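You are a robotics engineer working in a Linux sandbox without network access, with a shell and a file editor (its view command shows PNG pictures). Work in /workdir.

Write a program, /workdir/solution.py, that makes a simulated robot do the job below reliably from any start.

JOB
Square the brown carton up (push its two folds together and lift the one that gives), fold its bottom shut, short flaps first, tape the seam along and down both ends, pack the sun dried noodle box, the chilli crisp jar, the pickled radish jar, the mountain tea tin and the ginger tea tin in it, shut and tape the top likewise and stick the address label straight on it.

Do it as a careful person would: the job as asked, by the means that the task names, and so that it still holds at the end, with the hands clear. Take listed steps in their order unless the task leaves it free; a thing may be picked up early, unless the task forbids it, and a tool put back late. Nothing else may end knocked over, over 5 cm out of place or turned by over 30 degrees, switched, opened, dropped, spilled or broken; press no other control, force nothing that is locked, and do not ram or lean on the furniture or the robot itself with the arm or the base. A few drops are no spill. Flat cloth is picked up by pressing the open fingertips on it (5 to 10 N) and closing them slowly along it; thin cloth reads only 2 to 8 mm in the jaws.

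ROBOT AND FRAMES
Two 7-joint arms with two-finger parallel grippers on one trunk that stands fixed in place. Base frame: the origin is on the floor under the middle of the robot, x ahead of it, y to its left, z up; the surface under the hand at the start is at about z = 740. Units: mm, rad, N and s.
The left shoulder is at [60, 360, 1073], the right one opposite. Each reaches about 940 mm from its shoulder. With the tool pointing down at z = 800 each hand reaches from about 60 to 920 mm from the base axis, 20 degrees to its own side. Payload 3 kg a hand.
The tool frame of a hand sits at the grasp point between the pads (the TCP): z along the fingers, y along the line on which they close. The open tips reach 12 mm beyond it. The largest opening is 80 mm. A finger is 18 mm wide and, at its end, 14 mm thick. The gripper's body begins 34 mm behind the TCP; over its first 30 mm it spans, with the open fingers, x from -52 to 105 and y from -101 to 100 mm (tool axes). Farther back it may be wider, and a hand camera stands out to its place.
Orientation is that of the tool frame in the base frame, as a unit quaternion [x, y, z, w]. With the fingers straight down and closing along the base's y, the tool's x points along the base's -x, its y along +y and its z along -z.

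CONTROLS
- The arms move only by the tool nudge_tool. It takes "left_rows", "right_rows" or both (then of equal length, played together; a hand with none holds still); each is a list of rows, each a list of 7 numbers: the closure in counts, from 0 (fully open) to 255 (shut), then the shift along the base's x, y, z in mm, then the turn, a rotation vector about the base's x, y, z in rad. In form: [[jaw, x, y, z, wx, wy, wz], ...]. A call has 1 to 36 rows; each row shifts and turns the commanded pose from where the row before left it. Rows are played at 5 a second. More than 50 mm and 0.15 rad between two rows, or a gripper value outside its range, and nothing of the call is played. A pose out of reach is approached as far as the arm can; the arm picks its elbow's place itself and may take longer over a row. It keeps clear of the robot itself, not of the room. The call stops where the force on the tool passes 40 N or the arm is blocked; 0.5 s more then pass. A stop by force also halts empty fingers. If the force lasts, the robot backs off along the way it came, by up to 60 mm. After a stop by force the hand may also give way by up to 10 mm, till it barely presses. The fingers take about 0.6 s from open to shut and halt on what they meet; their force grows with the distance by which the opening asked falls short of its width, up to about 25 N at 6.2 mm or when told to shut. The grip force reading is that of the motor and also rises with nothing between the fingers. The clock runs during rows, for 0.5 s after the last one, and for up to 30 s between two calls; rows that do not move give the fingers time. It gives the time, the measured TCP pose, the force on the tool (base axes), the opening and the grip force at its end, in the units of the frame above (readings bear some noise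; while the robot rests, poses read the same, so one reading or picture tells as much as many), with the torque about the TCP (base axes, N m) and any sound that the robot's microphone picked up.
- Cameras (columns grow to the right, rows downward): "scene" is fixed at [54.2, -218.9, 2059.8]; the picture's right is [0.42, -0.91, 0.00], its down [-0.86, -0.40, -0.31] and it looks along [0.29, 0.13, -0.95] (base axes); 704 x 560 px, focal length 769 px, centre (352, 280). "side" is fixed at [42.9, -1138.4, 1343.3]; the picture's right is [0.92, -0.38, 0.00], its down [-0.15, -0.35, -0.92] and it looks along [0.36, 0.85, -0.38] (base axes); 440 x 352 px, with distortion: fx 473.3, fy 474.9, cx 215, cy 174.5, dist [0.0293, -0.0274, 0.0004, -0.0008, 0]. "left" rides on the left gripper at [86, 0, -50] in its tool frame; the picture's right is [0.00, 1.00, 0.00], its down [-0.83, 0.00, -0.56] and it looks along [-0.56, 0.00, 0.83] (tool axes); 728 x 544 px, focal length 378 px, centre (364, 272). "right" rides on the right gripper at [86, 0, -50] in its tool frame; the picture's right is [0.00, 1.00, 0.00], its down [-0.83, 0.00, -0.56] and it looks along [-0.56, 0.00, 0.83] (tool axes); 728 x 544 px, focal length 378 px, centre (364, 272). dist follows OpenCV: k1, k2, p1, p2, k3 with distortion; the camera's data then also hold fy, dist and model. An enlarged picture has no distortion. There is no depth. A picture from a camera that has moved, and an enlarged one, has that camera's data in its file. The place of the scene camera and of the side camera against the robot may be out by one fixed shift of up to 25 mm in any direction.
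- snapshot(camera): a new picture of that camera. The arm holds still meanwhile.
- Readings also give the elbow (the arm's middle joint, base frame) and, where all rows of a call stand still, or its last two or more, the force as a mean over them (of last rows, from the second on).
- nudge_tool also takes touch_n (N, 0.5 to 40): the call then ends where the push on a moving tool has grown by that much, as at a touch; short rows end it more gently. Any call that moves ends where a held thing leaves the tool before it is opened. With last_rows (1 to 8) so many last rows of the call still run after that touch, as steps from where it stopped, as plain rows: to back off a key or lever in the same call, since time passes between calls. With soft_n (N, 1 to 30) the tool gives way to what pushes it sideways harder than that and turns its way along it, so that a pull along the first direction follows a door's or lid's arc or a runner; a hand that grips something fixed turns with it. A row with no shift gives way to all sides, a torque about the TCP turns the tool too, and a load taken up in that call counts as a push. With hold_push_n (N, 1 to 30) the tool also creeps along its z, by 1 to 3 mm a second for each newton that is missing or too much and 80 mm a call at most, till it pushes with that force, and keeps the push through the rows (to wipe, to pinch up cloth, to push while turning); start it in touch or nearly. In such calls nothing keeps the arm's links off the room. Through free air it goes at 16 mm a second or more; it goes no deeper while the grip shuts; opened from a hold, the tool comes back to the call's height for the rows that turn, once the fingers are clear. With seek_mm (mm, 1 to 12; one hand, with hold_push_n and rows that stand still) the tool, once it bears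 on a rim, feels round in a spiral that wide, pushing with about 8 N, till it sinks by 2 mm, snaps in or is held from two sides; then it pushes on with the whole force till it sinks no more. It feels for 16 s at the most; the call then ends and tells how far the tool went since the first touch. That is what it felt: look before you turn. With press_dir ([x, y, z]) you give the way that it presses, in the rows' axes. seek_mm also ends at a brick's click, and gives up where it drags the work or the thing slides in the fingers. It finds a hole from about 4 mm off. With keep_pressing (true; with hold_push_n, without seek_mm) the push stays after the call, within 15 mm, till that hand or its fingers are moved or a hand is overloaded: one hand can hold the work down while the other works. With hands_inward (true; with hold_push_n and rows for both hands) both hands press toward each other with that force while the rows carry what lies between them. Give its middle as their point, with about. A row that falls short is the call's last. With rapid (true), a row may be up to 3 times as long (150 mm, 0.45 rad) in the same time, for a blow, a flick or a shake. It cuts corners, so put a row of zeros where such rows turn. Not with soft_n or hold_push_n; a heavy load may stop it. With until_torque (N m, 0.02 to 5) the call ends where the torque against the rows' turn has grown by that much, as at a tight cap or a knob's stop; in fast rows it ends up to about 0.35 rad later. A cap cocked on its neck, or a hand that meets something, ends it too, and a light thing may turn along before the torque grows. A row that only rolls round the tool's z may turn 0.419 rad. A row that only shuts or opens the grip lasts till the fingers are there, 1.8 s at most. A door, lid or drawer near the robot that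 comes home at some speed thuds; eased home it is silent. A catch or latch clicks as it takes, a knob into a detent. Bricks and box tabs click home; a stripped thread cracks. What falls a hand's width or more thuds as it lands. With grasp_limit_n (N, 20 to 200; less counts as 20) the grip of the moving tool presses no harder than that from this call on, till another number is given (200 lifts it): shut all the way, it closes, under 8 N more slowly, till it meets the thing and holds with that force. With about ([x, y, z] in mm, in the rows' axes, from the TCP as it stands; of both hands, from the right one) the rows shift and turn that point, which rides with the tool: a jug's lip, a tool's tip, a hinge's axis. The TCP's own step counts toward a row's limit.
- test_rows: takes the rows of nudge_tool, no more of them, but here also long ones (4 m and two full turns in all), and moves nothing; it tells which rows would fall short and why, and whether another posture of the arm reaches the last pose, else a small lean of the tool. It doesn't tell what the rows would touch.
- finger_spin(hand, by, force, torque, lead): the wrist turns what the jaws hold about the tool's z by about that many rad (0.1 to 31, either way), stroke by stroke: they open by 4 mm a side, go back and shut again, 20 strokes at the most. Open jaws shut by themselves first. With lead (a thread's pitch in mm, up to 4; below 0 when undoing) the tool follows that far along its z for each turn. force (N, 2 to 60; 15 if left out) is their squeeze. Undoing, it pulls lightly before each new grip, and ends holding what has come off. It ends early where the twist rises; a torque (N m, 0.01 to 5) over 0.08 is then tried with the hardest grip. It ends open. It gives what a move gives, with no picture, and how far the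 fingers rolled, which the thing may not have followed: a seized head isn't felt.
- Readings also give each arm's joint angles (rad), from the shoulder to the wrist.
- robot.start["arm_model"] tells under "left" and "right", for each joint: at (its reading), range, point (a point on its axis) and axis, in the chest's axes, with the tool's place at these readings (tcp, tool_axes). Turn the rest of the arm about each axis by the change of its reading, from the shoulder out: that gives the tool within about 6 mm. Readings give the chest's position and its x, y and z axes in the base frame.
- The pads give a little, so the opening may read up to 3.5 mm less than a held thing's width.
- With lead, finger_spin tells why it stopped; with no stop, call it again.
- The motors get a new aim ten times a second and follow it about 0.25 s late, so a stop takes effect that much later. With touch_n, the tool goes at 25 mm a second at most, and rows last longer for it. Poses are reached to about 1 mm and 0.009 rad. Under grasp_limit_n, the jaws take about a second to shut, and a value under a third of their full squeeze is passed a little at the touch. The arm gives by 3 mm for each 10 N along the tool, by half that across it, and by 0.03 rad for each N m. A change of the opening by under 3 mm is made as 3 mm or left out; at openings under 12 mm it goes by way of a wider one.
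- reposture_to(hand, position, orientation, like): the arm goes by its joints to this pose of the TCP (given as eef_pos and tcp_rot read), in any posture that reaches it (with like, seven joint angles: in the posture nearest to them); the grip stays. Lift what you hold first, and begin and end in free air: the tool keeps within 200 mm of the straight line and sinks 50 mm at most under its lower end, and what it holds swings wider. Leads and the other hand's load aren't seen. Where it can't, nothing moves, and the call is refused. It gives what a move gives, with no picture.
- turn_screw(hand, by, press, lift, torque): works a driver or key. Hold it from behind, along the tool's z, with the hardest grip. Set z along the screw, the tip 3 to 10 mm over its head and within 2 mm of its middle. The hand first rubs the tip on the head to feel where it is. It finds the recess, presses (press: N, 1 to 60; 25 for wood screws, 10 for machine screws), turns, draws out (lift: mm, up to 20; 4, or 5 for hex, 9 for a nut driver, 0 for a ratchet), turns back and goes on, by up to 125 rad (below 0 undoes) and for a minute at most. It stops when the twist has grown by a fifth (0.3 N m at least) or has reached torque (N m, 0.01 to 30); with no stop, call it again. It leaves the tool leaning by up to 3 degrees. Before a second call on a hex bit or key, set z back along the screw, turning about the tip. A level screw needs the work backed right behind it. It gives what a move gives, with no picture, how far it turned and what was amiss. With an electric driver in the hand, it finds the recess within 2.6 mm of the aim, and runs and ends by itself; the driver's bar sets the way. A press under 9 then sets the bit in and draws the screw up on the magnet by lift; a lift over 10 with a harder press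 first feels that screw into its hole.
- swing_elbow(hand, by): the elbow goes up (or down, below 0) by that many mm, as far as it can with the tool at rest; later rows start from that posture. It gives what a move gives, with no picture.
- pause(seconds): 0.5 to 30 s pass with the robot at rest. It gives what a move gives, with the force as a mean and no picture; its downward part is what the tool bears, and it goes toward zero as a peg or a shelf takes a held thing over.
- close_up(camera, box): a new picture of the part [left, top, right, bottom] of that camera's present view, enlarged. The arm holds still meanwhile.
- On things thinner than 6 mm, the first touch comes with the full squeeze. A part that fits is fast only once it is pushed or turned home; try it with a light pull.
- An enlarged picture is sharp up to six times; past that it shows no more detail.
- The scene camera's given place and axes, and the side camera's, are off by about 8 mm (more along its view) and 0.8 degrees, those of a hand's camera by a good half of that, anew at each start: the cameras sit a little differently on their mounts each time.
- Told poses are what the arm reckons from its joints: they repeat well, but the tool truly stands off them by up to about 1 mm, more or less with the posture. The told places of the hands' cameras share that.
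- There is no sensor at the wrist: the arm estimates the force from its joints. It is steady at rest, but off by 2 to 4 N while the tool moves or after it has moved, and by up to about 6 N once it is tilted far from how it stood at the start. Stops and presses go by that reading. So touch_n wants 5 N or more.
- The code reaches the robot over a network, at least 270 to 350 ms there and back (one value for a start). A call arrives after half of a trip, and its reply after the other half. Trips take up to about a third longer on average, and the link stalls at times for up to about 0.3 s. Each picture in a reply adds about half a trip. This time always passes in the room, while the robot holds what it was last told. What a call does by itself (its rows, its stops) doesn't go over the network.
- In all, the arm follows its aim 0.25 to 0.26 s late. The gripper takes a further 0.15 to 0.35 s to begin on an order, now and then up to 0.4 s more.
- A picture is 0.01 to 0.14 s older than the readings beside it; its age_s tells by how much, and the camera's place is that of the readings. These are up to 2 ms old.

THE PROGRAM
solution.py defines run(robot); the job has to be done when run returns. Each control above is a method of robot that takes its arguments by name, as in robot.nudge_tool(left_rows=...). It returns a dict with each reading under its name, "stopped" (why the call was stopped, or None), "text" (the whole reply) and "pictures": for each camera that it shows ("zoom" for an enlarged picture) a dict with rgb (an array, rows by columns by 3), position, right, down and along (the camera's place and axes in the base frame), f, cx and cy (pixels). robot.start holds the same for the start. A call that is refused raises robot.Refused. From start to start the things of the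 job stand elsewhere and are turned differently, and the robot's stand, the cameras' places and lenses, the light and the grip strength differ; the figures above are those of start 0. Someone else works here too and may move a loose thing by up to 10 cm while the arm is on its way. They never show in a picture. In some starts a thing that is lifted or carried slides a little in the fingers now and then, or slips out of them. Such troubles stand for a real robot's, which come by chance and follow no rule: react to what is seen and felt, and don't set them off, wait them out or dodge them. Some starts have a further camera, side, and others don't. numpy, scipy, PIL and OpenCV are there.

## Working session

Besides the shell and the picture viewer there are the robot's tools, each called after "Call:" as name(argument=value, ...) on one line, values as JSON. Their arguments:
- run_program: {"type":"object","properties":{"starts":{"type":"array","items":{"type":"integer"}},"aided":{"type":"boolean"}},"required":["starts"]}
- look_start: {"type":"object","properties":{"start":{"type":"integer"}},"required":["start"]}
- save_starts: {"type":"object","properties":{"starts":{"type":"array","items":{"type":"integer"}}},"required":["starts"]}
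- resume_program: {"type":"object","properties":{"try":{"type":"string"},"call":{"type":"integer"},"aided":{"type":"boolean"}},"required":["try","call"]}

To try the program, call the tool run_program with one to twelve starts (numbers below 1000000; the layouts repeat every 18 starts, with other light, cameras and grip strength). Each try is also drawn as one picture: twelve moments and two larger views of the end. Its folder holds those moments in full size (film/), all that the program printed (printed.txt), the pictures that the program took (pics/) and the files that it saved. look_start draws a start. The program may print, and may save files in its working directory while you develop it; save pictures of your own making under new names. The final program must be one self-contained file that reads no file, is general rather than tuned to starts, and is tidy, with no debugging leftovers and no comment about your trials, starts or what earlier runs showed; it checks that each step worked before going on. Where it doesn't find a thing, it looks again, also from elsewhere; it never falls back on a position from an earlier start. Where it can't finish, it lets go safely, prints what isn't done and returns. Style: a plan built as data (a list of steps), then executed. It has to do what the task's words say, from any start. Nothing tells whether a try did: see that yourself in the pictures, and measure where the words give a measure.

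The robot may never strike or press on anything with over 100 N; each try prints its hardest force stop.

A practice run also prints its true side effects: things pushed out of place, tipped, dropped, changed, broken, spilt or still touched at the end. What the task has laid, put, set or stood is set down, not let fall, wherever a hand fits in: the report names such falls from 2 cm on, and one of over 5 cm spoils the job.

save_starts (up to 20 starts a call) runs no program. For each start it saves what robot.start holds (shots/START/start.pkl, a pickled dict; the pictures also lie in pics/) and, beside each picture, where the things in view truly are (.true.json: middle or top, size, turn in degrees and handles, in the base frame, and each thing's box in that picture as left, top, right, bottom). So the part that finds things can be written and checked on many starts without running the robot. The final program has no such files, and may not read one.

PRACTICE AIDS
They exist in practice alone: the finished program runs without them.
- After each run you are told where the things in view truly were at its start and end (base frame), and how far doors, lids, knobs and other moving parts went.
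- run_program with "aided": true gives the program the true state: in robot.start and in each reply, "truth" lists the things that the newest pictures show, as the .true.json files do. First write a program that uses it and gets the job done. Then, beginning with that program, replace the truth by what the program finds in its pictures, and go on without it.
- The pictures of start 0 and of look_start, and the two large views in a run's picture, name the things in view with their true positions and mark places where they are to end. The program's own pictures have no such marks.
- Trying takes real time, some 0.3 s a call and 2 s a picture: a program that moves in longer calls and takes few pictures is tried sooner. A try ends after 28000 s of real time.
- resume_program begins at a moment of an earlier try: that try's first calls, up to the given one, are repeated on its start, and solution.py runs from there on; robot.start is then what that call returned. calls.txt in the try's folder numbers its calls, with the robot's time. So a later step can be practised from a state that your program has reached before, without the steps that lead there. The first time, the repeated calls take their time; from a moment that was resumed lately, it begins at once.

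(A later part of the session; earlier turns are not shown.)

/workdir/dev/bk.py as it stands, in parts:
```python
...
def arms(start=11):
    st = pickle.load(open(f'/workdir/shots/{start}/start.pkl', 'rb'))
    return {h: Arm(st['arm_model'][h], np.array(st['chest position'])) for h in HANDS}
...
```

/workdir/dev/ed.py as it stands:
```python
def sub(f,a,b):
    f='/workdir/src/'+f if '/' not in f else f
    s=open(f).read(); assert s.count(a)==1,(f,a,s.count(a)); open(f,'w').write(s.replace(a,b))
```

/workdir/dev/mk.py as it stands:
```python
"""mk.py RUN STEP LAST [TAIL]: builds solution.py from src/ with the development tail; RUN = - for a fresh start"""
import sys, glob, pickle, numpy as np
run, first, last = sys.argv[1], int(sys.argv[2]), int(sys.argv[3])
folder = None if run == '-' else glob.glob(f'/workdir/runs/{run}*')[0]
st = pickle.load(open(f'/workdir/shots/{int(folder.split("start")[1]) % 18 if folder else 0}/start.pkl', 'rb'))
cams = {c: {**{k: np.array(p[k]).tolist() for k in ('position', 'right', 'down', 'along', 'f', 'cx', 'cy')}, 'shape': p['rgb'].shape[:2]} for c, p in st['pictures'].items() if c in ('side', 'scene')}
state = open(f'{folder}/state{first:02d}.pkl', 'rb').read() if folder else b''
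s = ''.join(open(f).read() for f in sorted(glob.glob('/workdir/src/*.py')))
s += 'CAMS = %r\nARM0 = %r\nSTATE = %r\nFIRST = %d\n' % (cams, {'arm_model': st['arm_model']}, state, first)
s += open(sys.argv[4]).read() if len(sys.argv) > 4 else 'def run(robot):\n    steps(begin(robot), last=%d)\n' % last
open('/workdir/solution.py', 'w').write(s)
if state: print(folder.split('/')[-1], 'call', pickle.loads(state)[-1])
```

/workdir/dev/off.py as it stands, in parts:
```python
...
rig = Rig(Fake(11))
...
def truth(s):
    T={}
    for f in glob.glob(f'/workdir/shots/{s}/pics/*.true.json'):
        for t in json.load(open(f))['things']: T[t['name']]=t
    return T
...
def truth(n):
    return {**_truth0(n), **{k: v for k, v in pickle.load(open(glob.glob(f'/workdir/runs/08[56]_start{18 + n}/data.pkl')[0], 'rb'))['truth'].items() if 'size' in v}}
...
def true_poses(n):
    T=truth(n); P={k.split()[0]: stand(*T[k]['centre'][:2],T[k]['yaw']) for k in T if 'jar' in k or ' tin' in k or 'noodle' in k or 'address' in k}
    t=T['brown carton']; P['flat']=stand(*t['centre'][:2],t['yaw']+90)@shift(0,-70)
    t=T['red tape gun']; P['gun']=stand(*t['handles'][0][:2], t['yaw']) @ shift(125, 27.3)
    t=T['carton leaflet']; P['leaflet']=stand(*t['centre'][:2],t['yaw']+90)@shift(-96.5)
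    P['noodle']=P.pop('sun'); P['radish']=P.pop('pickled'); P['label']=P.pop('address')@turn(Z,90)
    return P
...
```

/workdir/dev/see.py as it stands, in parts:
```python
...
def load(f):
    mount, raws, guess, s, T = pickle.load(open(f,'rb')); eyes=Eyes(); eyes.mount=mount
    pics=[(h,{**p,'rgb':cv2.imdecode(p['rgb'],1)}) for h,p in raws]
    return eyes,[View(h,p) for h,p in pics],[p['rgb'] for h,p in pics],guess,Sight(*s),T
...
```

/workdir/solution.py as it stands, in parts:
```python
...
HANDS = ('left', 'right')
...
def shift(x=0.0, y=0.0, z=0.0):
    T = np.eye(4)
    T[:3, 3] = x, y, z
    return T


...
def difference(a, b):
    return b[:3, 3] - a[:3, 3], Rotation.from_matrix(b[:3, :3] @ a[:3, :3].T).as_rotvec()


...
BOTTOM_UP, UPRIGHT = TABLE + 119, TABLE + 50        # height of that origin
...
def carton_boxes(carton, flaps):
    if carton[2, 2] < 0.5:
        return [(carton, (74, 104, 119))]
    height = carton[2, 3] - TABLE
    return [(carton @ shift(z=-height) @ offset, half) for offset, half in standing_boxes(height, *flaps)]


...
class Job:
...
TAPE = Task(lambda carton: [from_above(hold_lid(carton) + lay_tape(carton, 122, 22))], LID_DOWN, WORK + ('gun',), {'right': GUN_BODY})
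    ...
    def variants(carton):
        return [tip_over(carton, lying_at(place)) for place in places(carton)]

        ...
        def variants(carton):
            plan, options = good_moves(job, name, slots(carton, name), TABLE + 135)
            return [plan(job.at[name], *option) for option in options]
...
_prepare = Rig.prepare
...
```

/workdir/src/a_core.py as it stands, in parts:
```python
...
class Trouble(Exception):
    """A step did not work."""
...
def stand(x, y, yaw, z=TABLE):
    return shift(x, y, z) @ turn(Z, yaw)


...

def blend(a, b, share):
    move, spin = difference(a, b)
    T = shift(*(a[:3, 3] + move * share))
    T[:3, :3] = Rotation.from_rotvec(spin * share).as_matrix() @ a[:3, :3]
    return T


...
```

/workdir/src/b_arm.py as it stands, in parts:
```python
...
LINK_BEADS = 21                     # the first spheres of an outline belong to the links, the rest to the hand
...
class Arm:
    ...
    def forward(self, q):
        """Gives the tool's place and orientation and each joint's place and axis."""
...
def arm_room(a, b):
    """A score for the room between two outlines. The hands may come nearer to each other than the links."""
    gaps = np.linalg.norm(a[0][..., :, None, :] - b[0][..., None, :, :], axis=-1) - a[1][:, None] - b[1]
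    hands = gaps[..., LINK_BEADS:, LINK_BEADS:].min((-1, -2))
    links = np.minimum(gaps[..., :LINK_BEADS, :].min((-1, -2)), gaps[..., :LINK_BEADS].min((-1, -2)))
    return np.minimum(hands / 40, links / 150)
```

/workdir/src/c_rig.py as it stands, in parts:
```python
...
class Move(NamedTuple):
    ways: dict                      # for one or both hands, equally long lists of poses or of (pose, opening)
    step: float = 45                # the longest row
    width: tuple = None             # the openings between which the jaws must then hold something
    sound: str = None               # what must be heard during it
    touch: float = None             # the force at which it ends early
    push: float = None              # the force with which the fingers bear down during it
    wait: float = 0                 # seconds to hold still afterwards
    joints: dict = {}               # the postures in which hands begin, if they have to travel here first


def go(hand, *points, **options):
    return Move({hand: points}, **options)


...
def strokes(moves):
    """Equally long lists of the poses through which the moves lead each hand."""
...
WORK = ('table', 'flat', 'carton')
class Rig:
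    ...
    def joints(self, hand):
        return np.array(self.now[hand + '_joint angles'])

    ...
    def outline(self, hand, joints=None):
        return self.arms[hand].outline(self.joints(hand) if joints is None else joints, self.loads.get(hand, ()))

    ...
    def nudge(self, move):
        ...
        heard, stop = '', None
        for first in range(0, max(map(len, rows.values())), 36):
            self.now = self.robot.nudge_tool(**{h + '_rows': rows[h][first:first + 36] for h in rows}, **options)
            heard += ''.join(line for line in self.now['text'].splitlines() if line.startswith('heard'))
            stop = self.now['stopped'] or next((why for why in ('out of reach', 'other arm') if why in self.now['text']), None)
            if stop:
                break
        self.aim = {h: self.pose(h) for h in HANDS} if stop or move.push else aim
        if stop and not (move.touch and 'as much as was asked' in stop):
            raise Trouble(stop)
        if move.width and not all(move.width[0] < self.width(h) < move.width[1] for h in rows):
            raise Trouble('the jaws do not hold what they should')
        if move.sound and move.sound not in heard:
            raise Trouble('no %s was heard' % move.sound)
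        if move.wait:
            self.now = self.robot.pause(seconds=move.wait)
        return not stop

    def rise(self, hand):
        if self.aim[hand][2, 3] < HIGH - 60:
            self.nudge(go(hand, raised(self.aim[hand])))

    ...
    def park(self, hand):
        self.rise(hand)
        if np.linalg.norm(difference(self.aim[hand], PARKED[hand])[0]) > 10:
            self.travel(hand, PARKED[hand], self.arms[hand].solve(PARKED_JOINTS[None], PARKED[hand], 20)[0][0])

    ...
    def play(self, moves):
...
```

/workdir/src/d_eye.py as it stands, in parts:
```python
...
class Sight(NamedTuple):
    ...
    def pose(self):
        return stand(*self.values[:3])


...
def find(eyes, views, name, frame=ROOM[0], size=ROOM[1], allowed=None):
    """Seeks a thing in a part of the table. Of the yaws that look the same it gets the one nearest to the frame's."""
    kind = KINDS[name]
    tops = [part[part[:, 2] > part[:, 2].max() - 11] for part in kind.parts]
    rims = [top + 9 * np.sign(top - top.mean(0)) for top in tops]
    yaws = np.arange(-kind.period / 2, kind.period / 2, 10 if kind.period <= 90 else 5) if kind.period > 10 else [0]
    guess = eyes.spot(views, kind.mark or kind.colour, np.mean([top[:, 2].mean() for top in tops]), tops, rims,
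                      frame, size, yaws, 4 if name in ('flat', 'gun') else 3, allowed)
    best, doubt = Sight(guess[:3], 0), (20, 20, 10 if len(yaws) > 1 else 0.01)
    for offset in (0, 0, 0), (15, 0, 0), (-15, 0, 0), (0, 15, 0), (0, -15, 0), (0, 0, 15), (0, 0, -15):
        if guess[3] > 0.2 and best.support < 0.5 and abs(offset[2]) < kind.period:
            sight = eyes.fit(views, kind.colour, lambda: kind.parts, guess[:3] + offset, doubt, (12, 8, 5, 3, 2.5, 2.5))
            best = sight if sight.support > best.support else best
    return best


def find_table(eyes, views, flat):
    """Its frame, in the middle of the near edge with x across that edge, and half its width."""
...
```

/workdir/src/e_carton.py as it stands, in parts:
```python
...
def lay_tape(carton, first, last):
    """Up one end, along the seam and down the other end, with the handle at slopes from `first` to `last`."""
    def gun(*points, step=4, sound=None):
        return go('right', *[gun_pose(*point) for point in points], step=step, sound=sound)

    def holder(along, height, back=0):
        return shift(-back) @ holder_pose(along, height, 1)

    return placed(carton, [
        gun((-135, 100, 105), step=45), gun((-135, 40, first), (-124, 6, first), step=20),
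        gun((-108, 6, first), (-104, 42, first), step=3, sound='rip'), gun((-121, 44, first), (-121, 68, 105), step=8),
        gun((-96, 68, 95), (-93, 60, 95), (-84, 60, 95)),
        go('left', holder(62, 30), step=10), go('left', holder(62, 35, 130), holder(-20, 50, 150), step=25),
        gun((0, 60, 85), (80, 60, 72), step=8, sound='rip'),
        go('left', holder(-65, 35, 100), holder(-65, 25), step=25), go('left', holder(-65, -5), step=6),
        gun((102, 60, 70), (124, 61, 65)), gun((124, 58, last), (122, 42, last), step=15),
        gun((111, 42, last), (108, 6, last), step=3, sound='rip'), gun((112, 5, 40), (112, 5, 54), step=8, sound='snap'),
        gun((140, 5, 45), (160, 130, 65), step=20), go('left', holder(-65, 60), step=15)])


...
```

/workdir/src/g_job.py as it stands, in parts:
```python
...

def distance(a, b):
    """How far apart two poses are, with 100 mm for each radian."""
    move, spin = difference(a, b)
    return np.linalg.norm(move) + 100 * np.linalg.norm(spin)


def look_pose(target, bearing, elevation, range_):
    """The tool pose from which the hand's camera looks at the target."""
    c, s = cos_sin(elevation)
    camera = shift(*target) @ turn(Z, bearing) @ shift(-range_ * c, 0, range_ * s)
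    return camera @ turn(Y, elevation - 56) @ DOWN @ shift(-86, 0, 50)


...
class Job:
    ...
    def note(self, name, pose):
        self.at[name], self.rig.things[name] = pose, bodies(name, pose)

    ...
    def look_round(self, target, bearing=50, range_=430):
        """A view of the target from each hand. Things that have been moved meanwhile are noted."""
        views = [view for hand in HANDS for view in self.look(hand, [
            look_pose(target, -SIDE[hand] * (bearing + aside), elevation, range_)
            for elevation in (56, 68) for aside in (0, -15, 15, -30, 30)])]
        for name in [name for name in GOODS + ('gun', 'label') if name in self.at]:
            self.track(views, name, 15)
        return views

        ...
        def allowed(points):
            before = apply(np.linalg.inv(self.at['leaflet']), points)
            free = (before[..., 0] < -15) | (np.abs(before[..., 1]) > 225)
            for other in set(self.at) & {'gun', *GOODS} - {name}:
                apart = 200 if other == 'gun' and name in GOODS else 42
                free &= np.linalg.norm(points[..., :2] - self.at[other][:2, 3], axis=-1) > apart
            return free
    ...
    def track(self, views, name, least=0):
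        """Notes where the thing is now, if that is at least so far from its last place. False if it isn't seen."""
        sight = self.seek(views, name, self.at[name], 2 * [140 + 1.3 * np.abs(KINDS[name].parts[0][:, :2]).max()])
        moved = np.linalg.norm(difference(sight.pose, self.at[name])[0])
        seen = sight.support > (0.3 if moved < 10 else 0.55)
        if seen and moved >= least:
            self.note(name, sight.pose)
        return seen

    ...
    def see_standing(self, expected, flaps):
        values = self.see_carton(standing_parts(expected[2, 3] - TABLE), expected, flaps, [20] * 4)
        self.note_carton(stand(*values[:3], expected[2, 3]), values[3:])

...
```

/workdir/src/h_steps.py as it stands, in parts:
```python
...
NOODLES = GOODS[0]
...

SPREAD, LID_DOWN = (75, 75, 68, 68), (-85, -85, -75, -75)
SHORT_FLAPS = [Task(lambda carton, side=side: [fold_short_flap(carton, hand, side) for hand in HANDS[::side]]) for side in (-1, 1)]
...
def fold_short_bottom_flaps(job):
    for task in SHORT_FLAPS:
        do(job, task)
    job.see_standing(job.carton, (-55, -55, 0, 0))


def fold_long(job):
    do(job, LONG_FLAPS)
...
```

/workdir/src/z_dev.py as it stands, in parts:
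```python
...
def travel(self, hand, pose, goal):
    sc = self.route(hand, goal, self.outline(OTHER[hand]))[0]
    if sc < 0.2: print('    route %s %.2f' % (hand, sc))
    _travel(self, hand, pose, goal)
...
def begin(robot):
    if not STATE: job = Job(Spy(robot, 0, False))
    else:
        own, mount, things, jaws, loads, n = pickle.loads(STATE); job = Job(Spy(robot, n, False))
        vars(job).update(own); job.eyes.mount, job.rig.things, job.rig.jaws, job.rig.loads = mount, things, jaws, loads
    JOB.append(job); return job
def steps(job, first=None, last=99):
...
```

Call:
run_program(starts=[11,3], aided=true)

```text
start 11: the program ran to its end; ended at 2010 s after 1314 calls; force stops 0; side effects: none; picture: runs/095_start11/film.png
truly, at the start (base frame, mm): brown carton middle [378.0, -52.0, 742.0], turned -90.0 degrees; sun dried noodle box middle [630.0, -45.0, 760.0], turned -90.0 degrees; brown carton inside top [336.0, -52.0, 813.0], turned -90.0 degrees; chilli crisp jar middle [311.0, 208.0, 772.0], turned -33.0 degrees; pickled radish jar middle [332.0, 110.0, 772.0], turned 99.0 degrees; mountain tea tin middle [460.0, 184.0, 774.0], turned -88.0 degrees; ginger tea tin middle [518.0, 116.0, 774.0], turned -79.0 degrees; address label middle [625.0, 143.0, 815.0], turned -86.0 degrees; carton leaflet middle [774.0, -150.0, 873.0], turned -90.0 degrees; brown carton back top flap middle [462.0, -192.0, 751.0], turned to 0.0 degrees (shut 90.0, open 0.0); red tape gun middle [500.0, -369.0, 769.0], turned 7.0 degrees; brown carton right top flap middle [458.0, -222.0, 744.0], turned to -0.0 degrees (shut 90.0, open 0.0); brown carton front top flap middle [461.0, -52.0, 742.0], turned to 0.0 degrees (shut 90.0, open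 0.0); brown carton left top flap middle [457.0, -22.0, 748.0], turned to 0.0 degrees (shut 90.0, open 0.0); brown carton back wall middle [378.0, -192.0, 751.0], turned to 178.0 degrees (shut 90.0, open 0.0); brown carton right wall middle [378.0, -222.0, 744.0], turned to 2.0 degrees (shut 90.0, open 0.0)
truly, at the end (base frame, mm): brown carton middle [378.0, -52.0, 742.0], turned -90.0 degrees; sun dried noodle box middle [630.0, -45.0, 760.0], turned -90.0 degrees; brown carton inside top [336.0, -52.0, 813.0], turned -90.0 degrees; chilli crisp jar middle [311.0, 208.0, 772.0], turned -33.0 degrees; pickled radish jar middle [332.0, 110.0, 772.0], turned 99.0 degrees; mountain tea tin middle [460.0, 184.0, 774.0], turned -88.0 degrees; ginger tea tin middle [518.0, 116.0, 774.0], turned -79.0 degrees; address label middle [625.0, 143.0, 815.0], turned -86.0 degrees; red tape gun middle [500.0, -369.0, 769.0], turned 7.0 degrees; brown carton back bottom flap middle [294.0, -192.0, 751.0], turned to 0.0 degrees (shut 90.0, open 0.0); brown carton right bottom flap middle [298.0, -222.0, 744.0], turned to -0.0 degrees (shut 90.0, open 0.0); brown carton back wall middle [378.0, -192.0, 751.0], turned to 178.0 degrees (shut 90.0, open 0.0); brown carton right top flap middle [458.0, -222.0, 744.0], turned to -0.0 degrees (shut 90.0, open 0.0); brown carton back top flap middle [462.0, -192.0, 751.0], turned to 0.0 degrees (shut 90.0, open 0.0); brown carton right wall middle [378.0, -222.0, 744.0], turned to 2.0 degrees (shut 90.0, open 0.0); brown carton front bottom flap middle [294.0, -52.0, 742.0], turned to 0.0 degrees (shut 90.0, open 0.0)
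truly, parts that move: brown carton back top flap turns from 90 (shut) to 0 (open) degrees: 0 at the start, 0 to 0 on the way, 0 at the end; brown carton right top flap turns from 90 (shut) to 0 (open) degrees: -0 at the start, -0 to -0 on the way, -0 at the end; brown carton front top flap turns from 90 (shut) to 0 (open) degrees: 0 at the start, 0 to 0 on the way, 0 at the end; brown carton left top flap turns from 90 (shut) to 0 (open) degrees: 0 at the start, 0 to 0 on the way, 0 at the end; brown carton back wall turns from 90 (shut) to 0 (open) degrees: 178 at the start, 178 to 178 on the way, 178 at the end; brown carton right wall turns from 90 (shut) to 0 (open) degrees: 2 at the start, 2 to 2 on the way, 2 at the end; brown carton left wall turns from 90 (shut) to 0 (open) degrees: 2 at the start, 2 to 2 on the way, 2 at the end; brown carton left bottom flap turns from 90 (shut) to 0 (open) degrees: 0 at the start, 0 to 0 on the way, 0 at the end
REFUSED reposture_to it found no way there; nothing moved
REFUSED reposture_to it found no way there; nothing moved
REFUSED reposture_to it found no way there; nothing moved
REFUSED reposture_to it found no way there; nothing moved
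REFUSED reposture_to it found no way there; nothing moved
REFUSED reposture_to it found no way there; nothing moved
REFUSED reposture_to it found no way there; nothing moved
45 34

start 3: the program ran to its end; ended at 1239 s after 868 calls; force stops 1, the hardest at 42 N; side effects: none; picture: runs/095_start3/film.png
truly, at the start (base frame, mm): brown carton middle [495.0, -97.0, 742.0], turned -66.0 degrees; sun dried noodle box middle [680.0, -68.0, 760.0], turned -90.0 degrees; brown carton inside top [457.0, -114.0, 813.0], turned -66.0 degrees; chilli crisp jar middle [430.0, 178.0, 772.0], turned 123.0 degrees; pickled radish jar middle [360.0, -23.0, 772.0], turned -60.0 degrees; mountain tea tin middle [528.0, 86.0, 774.0], turned -168.0 degrees; ginger tea tin middle [404.0, 58.0, 774.0], turned 87.0 degrees; address label middle [638.0, 90.0, 815.0], turned -87.0 degrees; label feeder middle [671.0, 92.0, 777.0], turned -87.0 degrees; brown carton back wall middle [552.0, -225.0, 751.0], turned to 178.0 degrees (shut 90.0, open 0.0); red tape gun middle [526.0, -414.0, 769.0], turned -2.0 degrees; brown carton back bottom flap middle [476.0, -259.0, 751.0], turned to 0.0 degrees (shut 90.0, open 0.0); brown carton right bottom flap middle [491.0, -285.0, 744.0], turned to -0.0 degrees (shut 90.0, open 0.0); brown carton back top flap middle [629.0, -190.0, 751.0], turned to 0.0 degrees (shut 90.0, open 0.0); carton leaflet middle [824.0, -200.0, 873.0], turned -90.0 degrees; brown carton front bottom flap middle [419.0, -131.0, 742.0], turned to 0.0 degrees (shut 90.0, open 0.0)
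truly, at the end (base frame, mm): brown carton middle [495.0, -97.0, 742.0], turned -66.0 degrees; sun dried noodle box middle [680.0, -68.0, 760.0], turned -90.0 degrees; brown carton inside top [457.0, -114.0, 813.0], turned -66.0 degrees; chilli crisp jar middle [430.0, 178.0, 772.0], turned 123.0 degrees; pickled radish jar middle [360.0, -23.0, 772.0], turned -60.0 degrees; mountain tea tin middle [528.0, 86.0, 774.0], turned -168.0 degrees; ginger tea tin middle [404.0, 58.0, 774.0], turned 87.0 degrees; address label middle [638.0, 90.0, 815.0], turned -87.0 degrees
truly, parts that move: brown carton back wall turns from 90 (shut) to 0 (open) degrees: 178 at the start, 178 to 178 on the way, 178 at the end; brown carton back bottom flap turns from 90 (shut) to 0 (open) degrees: 0 at the start, 0 to 0 on the way, 0 at the end; brown carton right bottom flap turns from 90 (shut) to 0 (open) degrees: -0 at the start, -0 to -0 on the way, -0 at the end; brown carton back top flap turns from 90 (shut) to 0 (open) degrees: 0 at the start, 0 to 0 on the way, 0 at the end; brown carton front bottom flap turns from 90 (shut) to 0 (open) degrees: 0 at the start, 0 to 0 on the way, 0 at the end; brown carton left wall turns from 90 (shut) to 0 (open) degrees: 2 at the start, 2 to 2 on the way, 2 at the end; brown carton left top flap turns from 90 (shut) to 0 (open) degrees: 0 at the start, 0 to 0 on the way, 0 at the end; brown carton left bottom flap turns from 90 (shut) to 0 (open) degrees: 0 at the start, 0 to 0 on the way, 0 at the end
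REFUSED reposture_to it found no way there; nothing moved
REFUSED reposture_to it found no way there; nothing moved
30 17
```

```bash
cd /workdir; cat > /tmp/a.py <<'E'
exec(open('/workdir/dev/off.py').read())
D=[d for f in glob.glob('/workdir/runs/095*/meet.json') for d in json.load(open(f))]
out=[]
for d in D:
    a,b=rig.outline('left',np.array(d[0])),rig.outline('right',np.array(d[1]))
    g=np.linalg.norm(a[0][:,None]-b[0][None],axis=-1)-a[1][:,None]-b[1]
    if d[2]=='right': g=g.T
    L=LINK_BEADS
    def best(sub,o1,o2):
        i,k=np.unravel_index(sub.argmin(),sub.shape); return '%4.0f (%2d,%2d)'%(sub.min(),i+o1,k+o2)
    if d[3]: out.append((g.min(),'ll '+best(g[:L,:L],0,0)+' hl '+best(g[L:,:L],L,0)+' lh '+best(g[:L,L:],0,L)+' hh '+best(g[L:,L:],L,L)+' '+d[5][0].split('short by')[1][:8]))
for o in sorted(out): print(o[1])
print([(round(d[4]),d[5][0][58:100] if d[5] else '') for d in D if not d[3]])
E
python3 /tmp/a.py
```

```text
Traceback (most recent call last):
  File "/tmp/a.py", line 11, in <module>
    if d[3]: out.append((g.min(),'ll '+best(g[:L,:L],0,0)+' hl '+best(g[L:,:L],L,0)+' lh '+best(g[:L,L:],0,L)+' hh '+best(g[L:,L:],L,L)+' '+d[5][0].split('short by')[1][:8]))
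                                                                                                                                            ~~~~^^^
IndexError: list index out of range
```

```bash
cd /workdir; sed -i "s/+' '+d\[5\]\[0\].split('short by')\[1\]\[:8\]/+' '+(d[5][0].split('short by')[1][:8] if d[5] else '?')/" /tmp/a.py; python3 /tmp/a.py | cut -c1-900
```

```text
ll    6 (20,10) hl    5 (41,10) lh  216 (20,40) hh  167 (37,40)  3.0 mm 
ll    8 (20, 7) hl    6 (41, 7) lh  227 (17,36) hh  139 (29,36)  5.0 mm 
ll   90 (20,14) hl    6 (30,17) lh  183 (20,41) hh   74 (21,44)  4.0 mm 
ll   25 (14, 5) hl   62 (41,10) lh   89 (20,40) hh    7 (35,40)  5.0 mm 
ll   12 (20,17) hl    9 (41,17) lh   57 (20,40) hh   13 (36,39)  4.0 mm 
ll   23 (17, 5) hl   10 (44, 5) lh  201 (20,21) hh  140 (36,21)  4.0 mm 
ll   10 (20, 7) hl   12 (41, 7) lh  269 (17,40) hh  215 (36,40)  5.0 mm 
ll   56 (20,13) hl   11 (36,17) lh  137 (20,41) hh  109 (36,44)  4.0 mm 
ll   12 (20, 7) hl   14 (41, 7) lh  313 (17,36) hh  245 (29,29)  8.0 mm 
ll   18 (20, 5) hl   14 (41, 5) lh  254 (20,40) hh  199 (36,40)  9.0 mm 
ll   16 (20, 5) hl   15 (41, 5) lh  160 (20,21) hh  110 (36,21)  10.0 mm
ll   29 (20,11) hl   16 (21, 1) lh  204 (17,36) hh  176 (37,29)  8.0 mm 
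ll   21 (20, 7) hl   16 (41, 7) lh  231 (17,40) hh  210 (38,40)  12.0 mm
ll  133 (20,10) hl  128 (41,10) lh   88 (20,21) hh   17 (30,21) ?
ll   23 (20, 7) hl   18 (41, 7) lh  247 (17,36) hh  199 (29,29)  8.0 mm 
ll   27 (20,13) hl   19 (41,13) lh  139 (17,40) hh  133 (36,40)  9.0 mm 
ll   72 (20,17) hl   19 (30,17) lh  169 (20,44) hh   45 (21,40)  4.0 mm 
ll   27 (20,17) hl   20 (41,17) lh   91 (20,36) hh   69 (30,29)  15.0 mm
ll   23 (20, 5) hl   20 (41, 5) lh  270 (15,44) hh  197 (21,36)  15.0 mm
ll   26 (20, 5) hl   20 (29, 1) lh  249 (20,29) hh  226 (38,29)  15.0 mm
ll   44 (20, 7) hl   21 (21, 2) lh  239 (17,36) hh  253 (37,29)  5.0 mm 
ll   22 (17, 5) hl   46 (41,10) lh  226 (20,44) hh  134 (29,29)  5.0 mm 
ll   73 (20,19) hl   48 (44,15) lh   75 (20,41) hh   22 (39,30)  8.0 mm 
ll   25 (17, 5) hl   23 (29, 2) lh  179 (20,40) hh  178 (41,40)  14.0 mm
ll   28 (20,10) hl   23 (41,10) lh  220 (20,40) hh  212 (38,40)  9.0 mm 
ll   81 (20, 7) hl   24 (21, 2) lh  126 (20,29) hh  123 (41,29)  15.0 mm
ll   36 (20,12) hl   26 (41,12) lh  143 (20,36) hh  105 (36,29)  15.0 mm
ll   27 (20,11) hl   26 (41,11) lh  184 (17,41) hh  199 (36,41)  15.0 mm
ll   32 (20, 7) hl   27 (41, 7) lh  233 (17,44) hh  153 (29,30)  9.0 mm 
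ll   53 (20,14) hl   28 (30,17) lh  165 (20,41) hh   94 (30,36)  5.0 mm 
ll   65 (20,11) hl   31 (40, 1) lh   64 (17,40) hh  109 (41,40)  8.0 mm 
ll   76 (20,15) hl   77 (42,15) lh  126 (20,41) hh   33 (29,40)  15.0 mm
ll   41 (20, 7) hl   35 (41, 7) lh  158 (17,29) hh  196 (43,29)  15.0 mm
ll   51 (20,10) hl   41 (41,10) lh  180 (20,40) hh  125 (30,40)  11.0 mm
ll   43 (17, 5) hl   48 (37, 2) lh  182 (20,29) hh  180 (41,36)  15.0 mm
ll   74 (20,11) hl   44 (21, 2) lh  257 (20,40) hh  255 (41,44)  4.0 mm 
ll   51 (17, 5) hl   44 (40, 2) lh  151 (20,30) hh   98 (37,21)  5.0 mm 
ll  110 (20,10) hl   44 (40, 1) lh  188 (20,40) hh  102 (29,40)  15.0 mm
ll   53 (20, 7) hl   45 (21, 1) lh  244 (17,40) hh  238 (36,40)  11.0 mm
ll   47 (20, 7) hl   46 (41, 7) lh  239 (17,29) hh  212 (36,29)  7.0 mm 
ll   54 (20,10) hl   53 (41,10) lh  191 (20,44) hh   83 (29,40)  8.0 mm 
ll   53 (20,10) hl   54 (41,10) lh  176 (20,30) hh  134 (36,40)  14.0 mm
ll   72 (20,11) hl   66 (41,11) lh  164 (20,29) hh   96 (29,37)  15.0 mm
ll  107 (20,13) hl   66 (21, 1) lh  114 (20,40) hh  113 (42,40)  10.0 mm
ll   84 (20,15) hl   79 (41,15) lh   75 (20,36) hh   73 (42,36)  6.0 mm 
ll  118 (17,10) hl   76 (29, 1) lh   94 (20,40) hh   87 (41,40)  7.0 mm 
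ll   88 (17, 5) hl   79 (37, 1) lh  154 (20,30) hh  150 (41,30)  15.0 mm
ll   82 (20,10) hl   81 (41,10) lh  148 (20,40) hh  140 (43,40)  15.0 mm
ll   89 (20,15) hl   84 (41,15) lh  119 (20,30) hh  118 (41,30)  10.0 mm
ll   90 (20,15) hl   85 (41,15) lh  114 (20,42) hh  111 (41,41)  11.0 mm
ll   92 (20,15) hl   87 (41,15) lh  134 (20,44) hh  132 (41,44)  11.0 mm
[(28, ' row 1 (row 1: joint 7 at its end (1 is at'), (4, ''), (4, ''), (4, ''), (90, 'row 1 (row 1: joint 7 at its end (1 is at '), (6, ''), (5, ''), (4, ''), (4, ''), (1, ''), (6, ''), (5, ''), (86, ' row 1 (row 1: the arm would meet the robo'), (5, ''), (3, ''), (6, ''), (5, ''), (5, ''), (5, ''), (6, ''), (27, 'row 1 (row 1: the arm would meet the robot'), (5, ''), (16, ' row 1 (row 1: the arm would meet the robo'), (76, 'row 1 (row 1: joint 7 at its end (1 is at ')]
```

```bash
cd /workdir; cat > /tmp/a.py <<'E'
exec(open('/workdir/dev/off.py').read())
from scipy.optimize import differential_evolution
D=[d for f in glob.glob('/workdir/runs/095*/meet.json') for d in json.load(open(f))]
D=[d for d in D if not d[3] or d[5]]
D.append([[-1.023, -0.499, 2.246, 2.089, 0.522, 0.363, 0.042],[-0.494, 0.89, 1.311, 1.677, 0.154, 2.023, 1.189],'left',True])
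def seg(a,b,c,d):
    P=np.linspace(a,b,30);Q=np.linspace(c,d,30); return np.linalg.norm(P[:,None]-Q[None],axis=-1).min()
Ms=[];meet=[];PP=[]
for d in D:
    pts=[]
    for h,q in (('left',np.array(d[0])),('right',np.array(d[1]))):
        p,R,pl,_=rig.arms[h].forward(q); pts.append([pl[0],pl[2],pl[3],pl[4],pl[6],p-103*R[:,2],p])
    if d[2]=='right': pts=pts[::-1]
    M=np.array([[seg(*pts[0][i:i+2],*pts[1][k:k+2]) for k in range(6)] for i in range(6)]); Ms.append(M); meet.append(d[3])
Ms=np.array(Ms);meet=np.array(meet); print(Ms.min(0).round())
rows=[]
for M in Ms[meet]:
    A=M.copy(); A[5,5]=999; o=np.argsort(A.ravel(),kind='stable')[:4]; rows.append([(*divmod(int(k),6),int(A.ravel()[k])) for k in o])
for r in sorted(rows,key=lambda r:(r[0][1],r[0][2])): print(r)
E
python3 /tmp/a.py
```

```text
[[470. 498. 513. 593. 593. 528.]
 [431. 462. 469. 540. 564. 500.]
 [184. 211. 137. 228. 250. 229.]
 [140. 177. 126. 169. 169. 144.]
 [140. 175. 124. 168. 168. 144.]
 [112. 175. 124. 145. 145. 104.]]
[(5, 0, 112), (4, 2, 124), (5, 2, 124), (3, 2, 125)]
[(5, 0, 118), (3, 0, 177), (4, 0, 177), (3, 2, 192)]
[(5, 0, 133), (3, 0, 188), (4, 0, 188), (3, 2, 204)]
[(5, 0, 142), (3, 2, 158), (3, 0, 164), (4, 0, 164)]
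[(5, 0, 143), (4, 2, 153), (5, 2, 153), (3, 2, 154)]
[(5, 0, 147), (3, 0, 177), (4, 0, 177), (4, 2, 217)]
[(5, 0, 149), (4, 2, 159), (5, 2, 159), (3, 2, 161)]
[(5, 0, 149), (4, 2, 167), (5, 2, 167), (3, 2, 167)]
[(5, 0, 151), (3, 0, 183), (4, 0, 183), (4, 2, 213)]
[(5, 0, 154), (3, 0, 170), (4, 0, 170), (3, 2, 201)]
[(5, 0, 156), (3, 0, 191), (4, 0, 191), (3, 2, 205)]
[(5, 0, 160), (3, 0, 215), (4, 0, 215), (3, 2, 221)]
[(5, 0, 162), (4, 2, 179), (5, 2, 179), (3, 2, 181)]
[(5, 0, 168), (3, 0, 215), (4, 0, 215), (4, 2, 216)]
[(5, 0, 169), (3, 0, 189), (4, 0, 189), (4, 2, 190)]
[(5, 0, 169), (3, 0, 233), (4, 0, 233), (4, 2, 256)]
[(5, 0, 170), (3, 0, 180), (4, 0, 180), (3, 2, 220)]
[(5, 0, 177), (3, 2, 194), (2, 2, 196), (3, 0, 200)]
[(5, 0, 185), (4, 2, 187), (5, 2, 187), (3, 2, 189)]
[(5, 0, 187), (3, 0, 188), (4, 0, 188), (3, 2, 220)]
[(5, 0, 192), (3, 0, 204), (4, 0, 204), (4, 2, 241)]
[(5, 0, 197), (4, 5, 199), (3, 5, 199), (3, 2, 218)]
[(5, 0, 208), (4, 2, 213), (5, 2, 213), (3, 2, 215)]
[(5, 0, 220), (3, 0, 234), (4, 0, 234), (2, 2, 244)]
[(4, 2, 128), (5, 2, 128), (3, 2, 130), (2, 2, 189)]
[(4, 2, 129), (5, 2, 129), (3, 2, 130), (5, 0, 173)]
[(4, 2, 155), (5, 2, 155), (3, 2, 156), (5, 0, 213)]
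[(4, 2, 160), (5, 2, 160), (3, 2, 161), (4, 3, 221)]
[(3, 2, 163), (4, 2, 166), (5, 2, 166), (2, 2, 189)]
[(3, 2, 165), (2, 2, 170), (5, 0, 172), (4, 2, 185)]
[(4, 2, 169), (5, 2, 169), (3, 2, 170), (4, 1, 184)]
[(3, 2, 173), (2, 2, 174), (4, 2, 204), (5, 2, 204)]
[(4, 2, 174), (5, 2, 174), (5, 0, 174), (3, 2, 175)]
[(4, 2, 182), (5, 2, 182), (3, 2, 183), (2, 2, 204)]
[(4, 2, 182), (5, 2, 182), (3, 2, 184), (4, 1, 188)]
[(4, 2, 188), (5, 2, 188), (3, 2, 189), (5, 0, 204)]
[(4, 2, 191), (5, 2, 191), (3, 2, 192), (4, 3, 194)]
[(4, 2, 191), (5, 2, 191), (3, 2, 192), (4, 0, 210)]
[(4, 2, 203), (5, 2, 203), (3, 2, 204), (4, 3, 217)]
[(4, 2, 205), (5, 2, 205), (3, 2, 206), (4, 0, 210)]
[(4, 2, 218), (5, 2, 218), (3, 2, 218), (4, 3, 220)]
[(3, 2, 237), (4, 2, 242), (5, 2, 242), (2, 2, 248)]
[(3, 2, 240), (4, 2, 245), (5, 2, 245), (3, 3, 251)]
[(5, 3, 145), (5, 4, 145), (4, 2, 149), (5, 2, 149)]
[(4, 3, 175), (5, 3, 175), (3, 3, 175), (4, 4, 185)]
[(5, 3, 207), (5, 4, 207), (3, 3, 219), (4, 3, 219)]
[(5, 3, 214), (5, 2, 215), (3, 2, 217), (4, 2, 217)]
[(4, 3, 236), (5, 3, 236), (3, 3, 238), (4, 5, 241)]
[(3, 5, 159), (4, 5, 159), (4, 3, 168), (5, 3, 168)]
[(3, 5, 214), (4, 5, 220), (2, 5, 229), (4, 0, 237)]
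[(4, 5, 227), (3, 5, 228), (4, 3, 236), (5, 3, 236)]
```

```bash
cd /workdir; python3 - <<'E'
exec(open('/workdir/dev/ed.py').read())
sub('b_arm.py',"np.minimum(hands / 40, links / 150)","np.minimum(hands / 40, (links - 15) / 250)")
sub('c_rig.py',"""    wait: float = 0                 # seconds to hold still afterwards
""","""    wait: float = 0                 # seconds to hold still afterwards
    slack: float = 0                # by how much the arm may fall short of its end
""")
sub('c_rig.py',"""        if stop and not (move.touch and 'as much as was asked' in stop):
            raise Trouble(stop)""","""        near = not self.now['stopped'] and all(distance(self.aim[h], aim[h]) < move.slack for h in rows)
        if stop and not near and not (move.touch and 'as much as was asked' in stop):
            raise Trouble(stop)""")
s=open('src/g_job.py').read(); d=s[s.index("def distance"):s.index("def look_pose")]
sub('g_job.py',d,'')
sub('a_core.py',"def blend(",d+"def blend(")
sub('e_carton.py',"""        go('left', holder(62, 30), step=10), go('left', holder(62, 35, 130), holder(-20, 50, 150), step=25),""",
"""        go('left', holder(62, 30), step=10), go('left', holder(40, 38, 130), step=25, slack=35),
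        go('left', holder(-20, 50, 150), step=25, slack=35),""")
sub('h_steps.py',"(-85, -85, -75, -75)","(-87, -87, -45, -45)")
sub('h_steps.py',"(-55, -55, 0, 0))\n\n\ndef fold_long","SHORT_DOWN)\n\n\ndef fold_long")
sub('h_steps.py',"(-55, -55, 0, 0))","SHORT_DOWN)")
sub('h_steps.py',"SPREAD, LID_DOWN = (75, 75, 68, 68),","SPREAD, SHORT_DOWN, LID_DOWN = (75, 75, 68, 68), (-62, -62, 0, 0),")
sub('g_job.py',"expected, flaps, [20] * 4)","expected, flaps, np.where(np.less(flaps, -30), 2, 20))")
sub('g_job.py',"""        seen = sight.support > (0.3 if moved < 10 else 0.55)
        if seen and moved >= least:""","""        seen = sight.support > (0.3 if moved < 10 else 0.6)
        if seen and moved >= least:""")
sub('g_job.py',"self.track(views, name, 15)","self.track(views, name, 30)")
sub('d_eye.py',"best = sight if sight.support > best.support else best\n    return best\n\n\ndef find_table","""if sight.support > best.support and (allowed is None or allowed(sight.pose[:3, 3])):
                best = sight
    return best


def find_table""")
E
cat > /tmp/t.py <<'E'
def run(robot):
    job = begin(robot); job.note(NOODLES, stand(373, 166, -90)); job.flaps = LID_DOWN
    steps(job, last=13)
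E
python3 dev/mk.py 093 10 10 /tmp/t.py
```

```text
093_start11 call 346
```

Call:
resume_program(try="093_start11", call=346, aided=true)

```text
start 11: the program ran to its end; ended at 937 s after 80 calls; force stops 0; side effects: gp carton back bottom is still touched; gp carton front bottom is still touched; gp gun is still touched; picture: runs/096_start11/film.png
truly, at the start (base frame, mm): brown carton middle [378.0, -52.0, 742.0], turned -90.0 degrees; sun dried noodle box middle [630.0, -45.0, 760.0], turned -90.0 degrees; brown carton inside top [336.0, -52.0, 813.0], turned -90.0 degrees; chilli crisp jar middle [311.0, 208.0, 772.0], turned -33.0 degrees; pickled radish jar middle [332.0, 110.0, 772.0], turned 99.0 degrees; mountain tea tin middle [460.0, 184.0, 774.0], turned -88.0 degrees; ginger tea tin middle [518.0, 116.0, 774.0], turned -79.0 degrees; address label middle [625.0, 143.0, 815.0], turned -86.0 degrees; carton leaflet middle [774.0, -150.0, 873.0], turned -90.0 degrees; brown carton back top flap middle [462.0, -192.0, 751.0], turned to 0.0 degrees (shut 90.0, open 0.0); red tape gun middle [500.0, -369.0, 769.0], turned 7.0 degrees; brown carton right top flap middle [458.0, -222.0, 744.0], turned to -0.0 degrees (shut 90.0, open 0.0); brown carton front top flap middle [461.0, -52.0, 742.0], turned to 0.0 degrees (shut 90.0, open 0.0); brown carton left top flap middle [457.0, -22.0, 748.0], turned to 0.0 degrees (shut 90.0, open 0.0); brown carton back wall middle [378.0, -192.0, 751.0], turned to 178.0 degrees (shut 90.0, open 0.0); brown carton right wall middle [378.0, -222.0, 744.0], turned to 2.0 degrees (shut 90.0, open 0.0)
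truly, at the end (base frame, mm): brown carton middle [318.0, 0.0, 859.0], turned -120.0 degrees; sun dried noodle box middle [373.0, 166.0, 760.0], turned -90.0 degrees; brown carton inside top [380.0, -36.0, 901.0], turned -120.0 degrees; chilli crisp jar middle [303.0, 217.0, 772.0], turned -33.0 degrees; pickled radish jar middle [294.0, 127.0, 772.0], turned 99.0 degrees; mountain tea tin middle [485.0, 217.0, 774.0], turned -90.0 degrees; ginger tea tin middle [552.0, 208.0, 774.0], turned -90.0 degrees; address label middle [625.0, 143.0, 815.0], turned -86.0 degrees; brown carton right bottom flap middle [346.0, -93.0, 903.0], turned to 89.7 degrees (shut 90.0, open 0.0); red tape gun middle [504.0, 180.0, 996.0], turned -121.0 degrees; brown carton back bottom flap middle [412.0, -53.0, 907.0], turned to 90.0 degrees (shut 90.0, open 0.0); brown carton front bottom flap middle [349.0, -18.0, 907.0], turned to 90.0 degrees (shut 90.0, open 0.0); brown carton right wall middle [329.0, -124.0, 859.0], turned to 90.6 degrees (shut 90.0, open 0.0); brown carton back wall middle [443.0, -71.0, 859.0], turned to 89.4 degrees (shut 90.0, open 0.0); brown carton left bottom flap middle [414.0, 21.0, 903.0], turned to 89.7 degrees (shut 90.0, open 0.0); brown carton right top flap middle [329.0, -124.0, 779.0], turned to -0.0 degrees (shut 90.0, open 0.0)
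truly, parts that move: brown carton back top flap turns from 90 (shut) to 0 (open) degrees: 0 at the start, 0 to 1.5 on the way, 1.5 at the end; brown carton right top flap turns from 90 (shut) to 0 (open) degrees: -0 at the start, -0 to -0 on the way, -0 at the end; brown carton front top flap turns from 90 (shut) to 0 (open) degrees: 0 at the start, -0.2 to 1.2 on the way, 0.4 at the end; brown carton left top flap turns from 90 (shut) to 0 (open) degrees: 0 at the start, 0 to 0 on the way, -0 at the end; brown carton back wall turns from 90 (shut) to 0 (open) degrees: 178 at the start, 45.2 to 178 on the way, 89.4 at the end; brown carton right wall turns from 90 (shut) to 0 (open) degrees: 2 at the start, 2 to 134.8 on the way, 90.6 at the end; brown carton left bottom flap turns from 90 (shut) to 0 (open) degrees: 0 at the start, 0 to 112.8 on the way, 89.7 at the end; brown carton left wall turns from 90 (shut) to 0 (open) degrees: 2 at the start, 2 to 134.8 on the way, 90.2 at the end
== 10 tape the bottom (call 346)
    score 0.07 #0
374 carton [380. -35. -30.] -> [380.4 -33.2 -28.9 -87.1 -87.1 -48.5 -43.3] s0.56 true [380.5 -34.5 859. ] -30.0 {'back bottom': 48, 'back': 90, 'front bottom': 40, 'front top': 0, 'left bottom': 86, 'left': 90, 'right bottom': 87, 'right top': 0, 'right': 90}
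    score 0.07 #0
400 carton [380. -35. -30.] -> [380.9 -35.2 -30.2 -87.3 -87.2 -48.9 -42.5] s0.54 true [381.  -35.5 859. ] -31.0 {'back bottom': 48, 'back': 90, 'front bottom': 40, 'front top': 0, 'left bottom': 87, 'left': 90, 'right bottom': 86, 'right top': 0, 'right': 90}
    score 0.10 #0
425 r [ 509  184 1041] F[ 2  3 -2] w22 right hand out of reach, approached as far as the arm can: row 6 (row 6: the arm is stretched; short by 9.0 mm and 0.035 rad)
TROUBLE out of reach
426 SNAP
```

```bash
cd /workdir; python3 - <<'E'
exec(open('/workdir/dev/ed.py').read())
sub('b_arm.py',"(links - 15) / 250","links / 150")
sub('c_rig.py',"""    def rise(self, hand):""",'''    def rehearse(self, moves):
        """Asks the robot whether its arms can follow the moves from where they are."""
        ways = {hand: [self.aim[hand]] + way for hand, way in strokes(moves).items()}
        while len(next(iter(ways.values()))) > 37:
            detours = [[distance(a, b) + distance(b, c) - distance(a, c) for a, b, c in zip(way, way[1:], way[2:])]
                       for way in ways.values()]
            for way in ways.values():
                del way[1 + np.argmin(np.sum(detours, axis=0))]
        return self.robot.test_rows(**{hand + '_rows': [[0, *np.concatenate(difference(a, b)).tolist()] for a, b in zip(way, way[1:])]
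                                      for hand, way in ways.items()})

    def rise(self, hand):''')
E
cat > /tmp/t.py <<'E'
def run(robot):
    import json
    job = begin(robot); rig = job.rig; rig.robot = robot; out = []
    T = {t['name']: t for t in robot.start['truth']}; t = T['carton leaflet']
    job.note('leaflet', stand(*t['centre'][:2], t['yaw'] + 90) @ shift(-96.5))
    h = BOTTOM_UP if t['centre'][0] < 970 else UPRIGHT; print(t['centre'], h)
    rig.loads = TAPE.loads; t0 = time.time()
    for yaw in (0, -15, -30, -45):
      for x in (390, 420, 450, 480):
        for y in (-100, -150, -200, -250, -300):
            c = stand(x, y, yaw, h); rig.things['carton'] = carton_boxes(c, LID_DOWN)
            try:
                rig.things.pop('carton'); [rig.park(hh) for hh in HANDS] if 0 else 0; rig.things['carton'] = carton_boxes(c, LID_DOWN)
                _, moves = _prepare(rig, TAPE.variants(c), WORK); sc = rig.last[0]
                k = [i for i, m in enumerate(moves) if m.joints][-1]
                rig.play(moves[:k + 1]); r = rig.rehearse(moves[k + 1:])
                if len(out) < 3: print({a: b for a, b in r.items()})
                out.append([x, y, yaw, h, sc, r['text'], rig.joints('left').tolist(), rig.joints('right').tolist()])
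                rig.park('right')
            except Trouble as e:
                out.append([x, y, yaw, h, rig.last[0], 'TROUBLE ' + str(e)])
            json.dump(out, open('tape.json', 'w'))
    print(time.time() - t0)
E
python3 dev/mk.py - 0 0 /tmp/t.py; sed -i 's/if sc < 0.2: print/if sc < -9: print/' solution.py; python3 - <<'E'
import json,glob
for n in (15,16):
    for f in glob.glob(f'/workdir/shots/{n}/pics/*scene.true.json'):
        print([(t['name'],t.get('centre')) for t in json.load(open(f))['things'] if 'leaflet' in t['name']])
E
```

```text
[]
[]
```

```bash
cd /workdir; python3 - <<'E'
exec(open('/workdir/dev/off.py').read())
for n in (15,16): print(truth(n)['carton leaflet']['centre'], truth(n)['carton leaflet']['yaw'], true_poses(n)['label'][:2,3], true_poses(n)['gun'][:2,3])
E
python3 - <<'E'
s=open('/tmp/t.py').read()
s=s.replace("T = {t['name']: t for t in robot.start['truth']}; t = T['carton leaflet']","t = LEAF").replace("h = BOTTOM_UP if t['centre'][0] < 970 else UPRIGHT; print(t['centre'], h)","h = HH")
open('/tmp/t0.py','w').write(s)
E
```

```text
[971.0, 52.0, 873.0] -45.0 [619. 121.] [ 954.1 -282.3]
[1042.0, 52.0, 873.0] -45.0 [701. 115.] [1011.6 -260.1]
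```

```bash
cd /workdir; python3 - <<'E'
s=open('/tmp/t0.py').read()
s=s.replace("t = LEAF","far = [t for t in robot.start['truth'] if 'address' in t['name']][0]['centre'][0] > 660; t = {'centre': [1042 if far else 971, 52], 'yaw': -45}").replace("h = HH","h = UPRIGHT if far else BOTTOM_UP")
open('/tmp/t.py','w').write(s)
E
python3 dev/mk.py - 0 0 /tmp/t.py; sed -i 's/if sc < 0.2: print/if sc < -9: print/' solution.py
```

```text
(no output)
```

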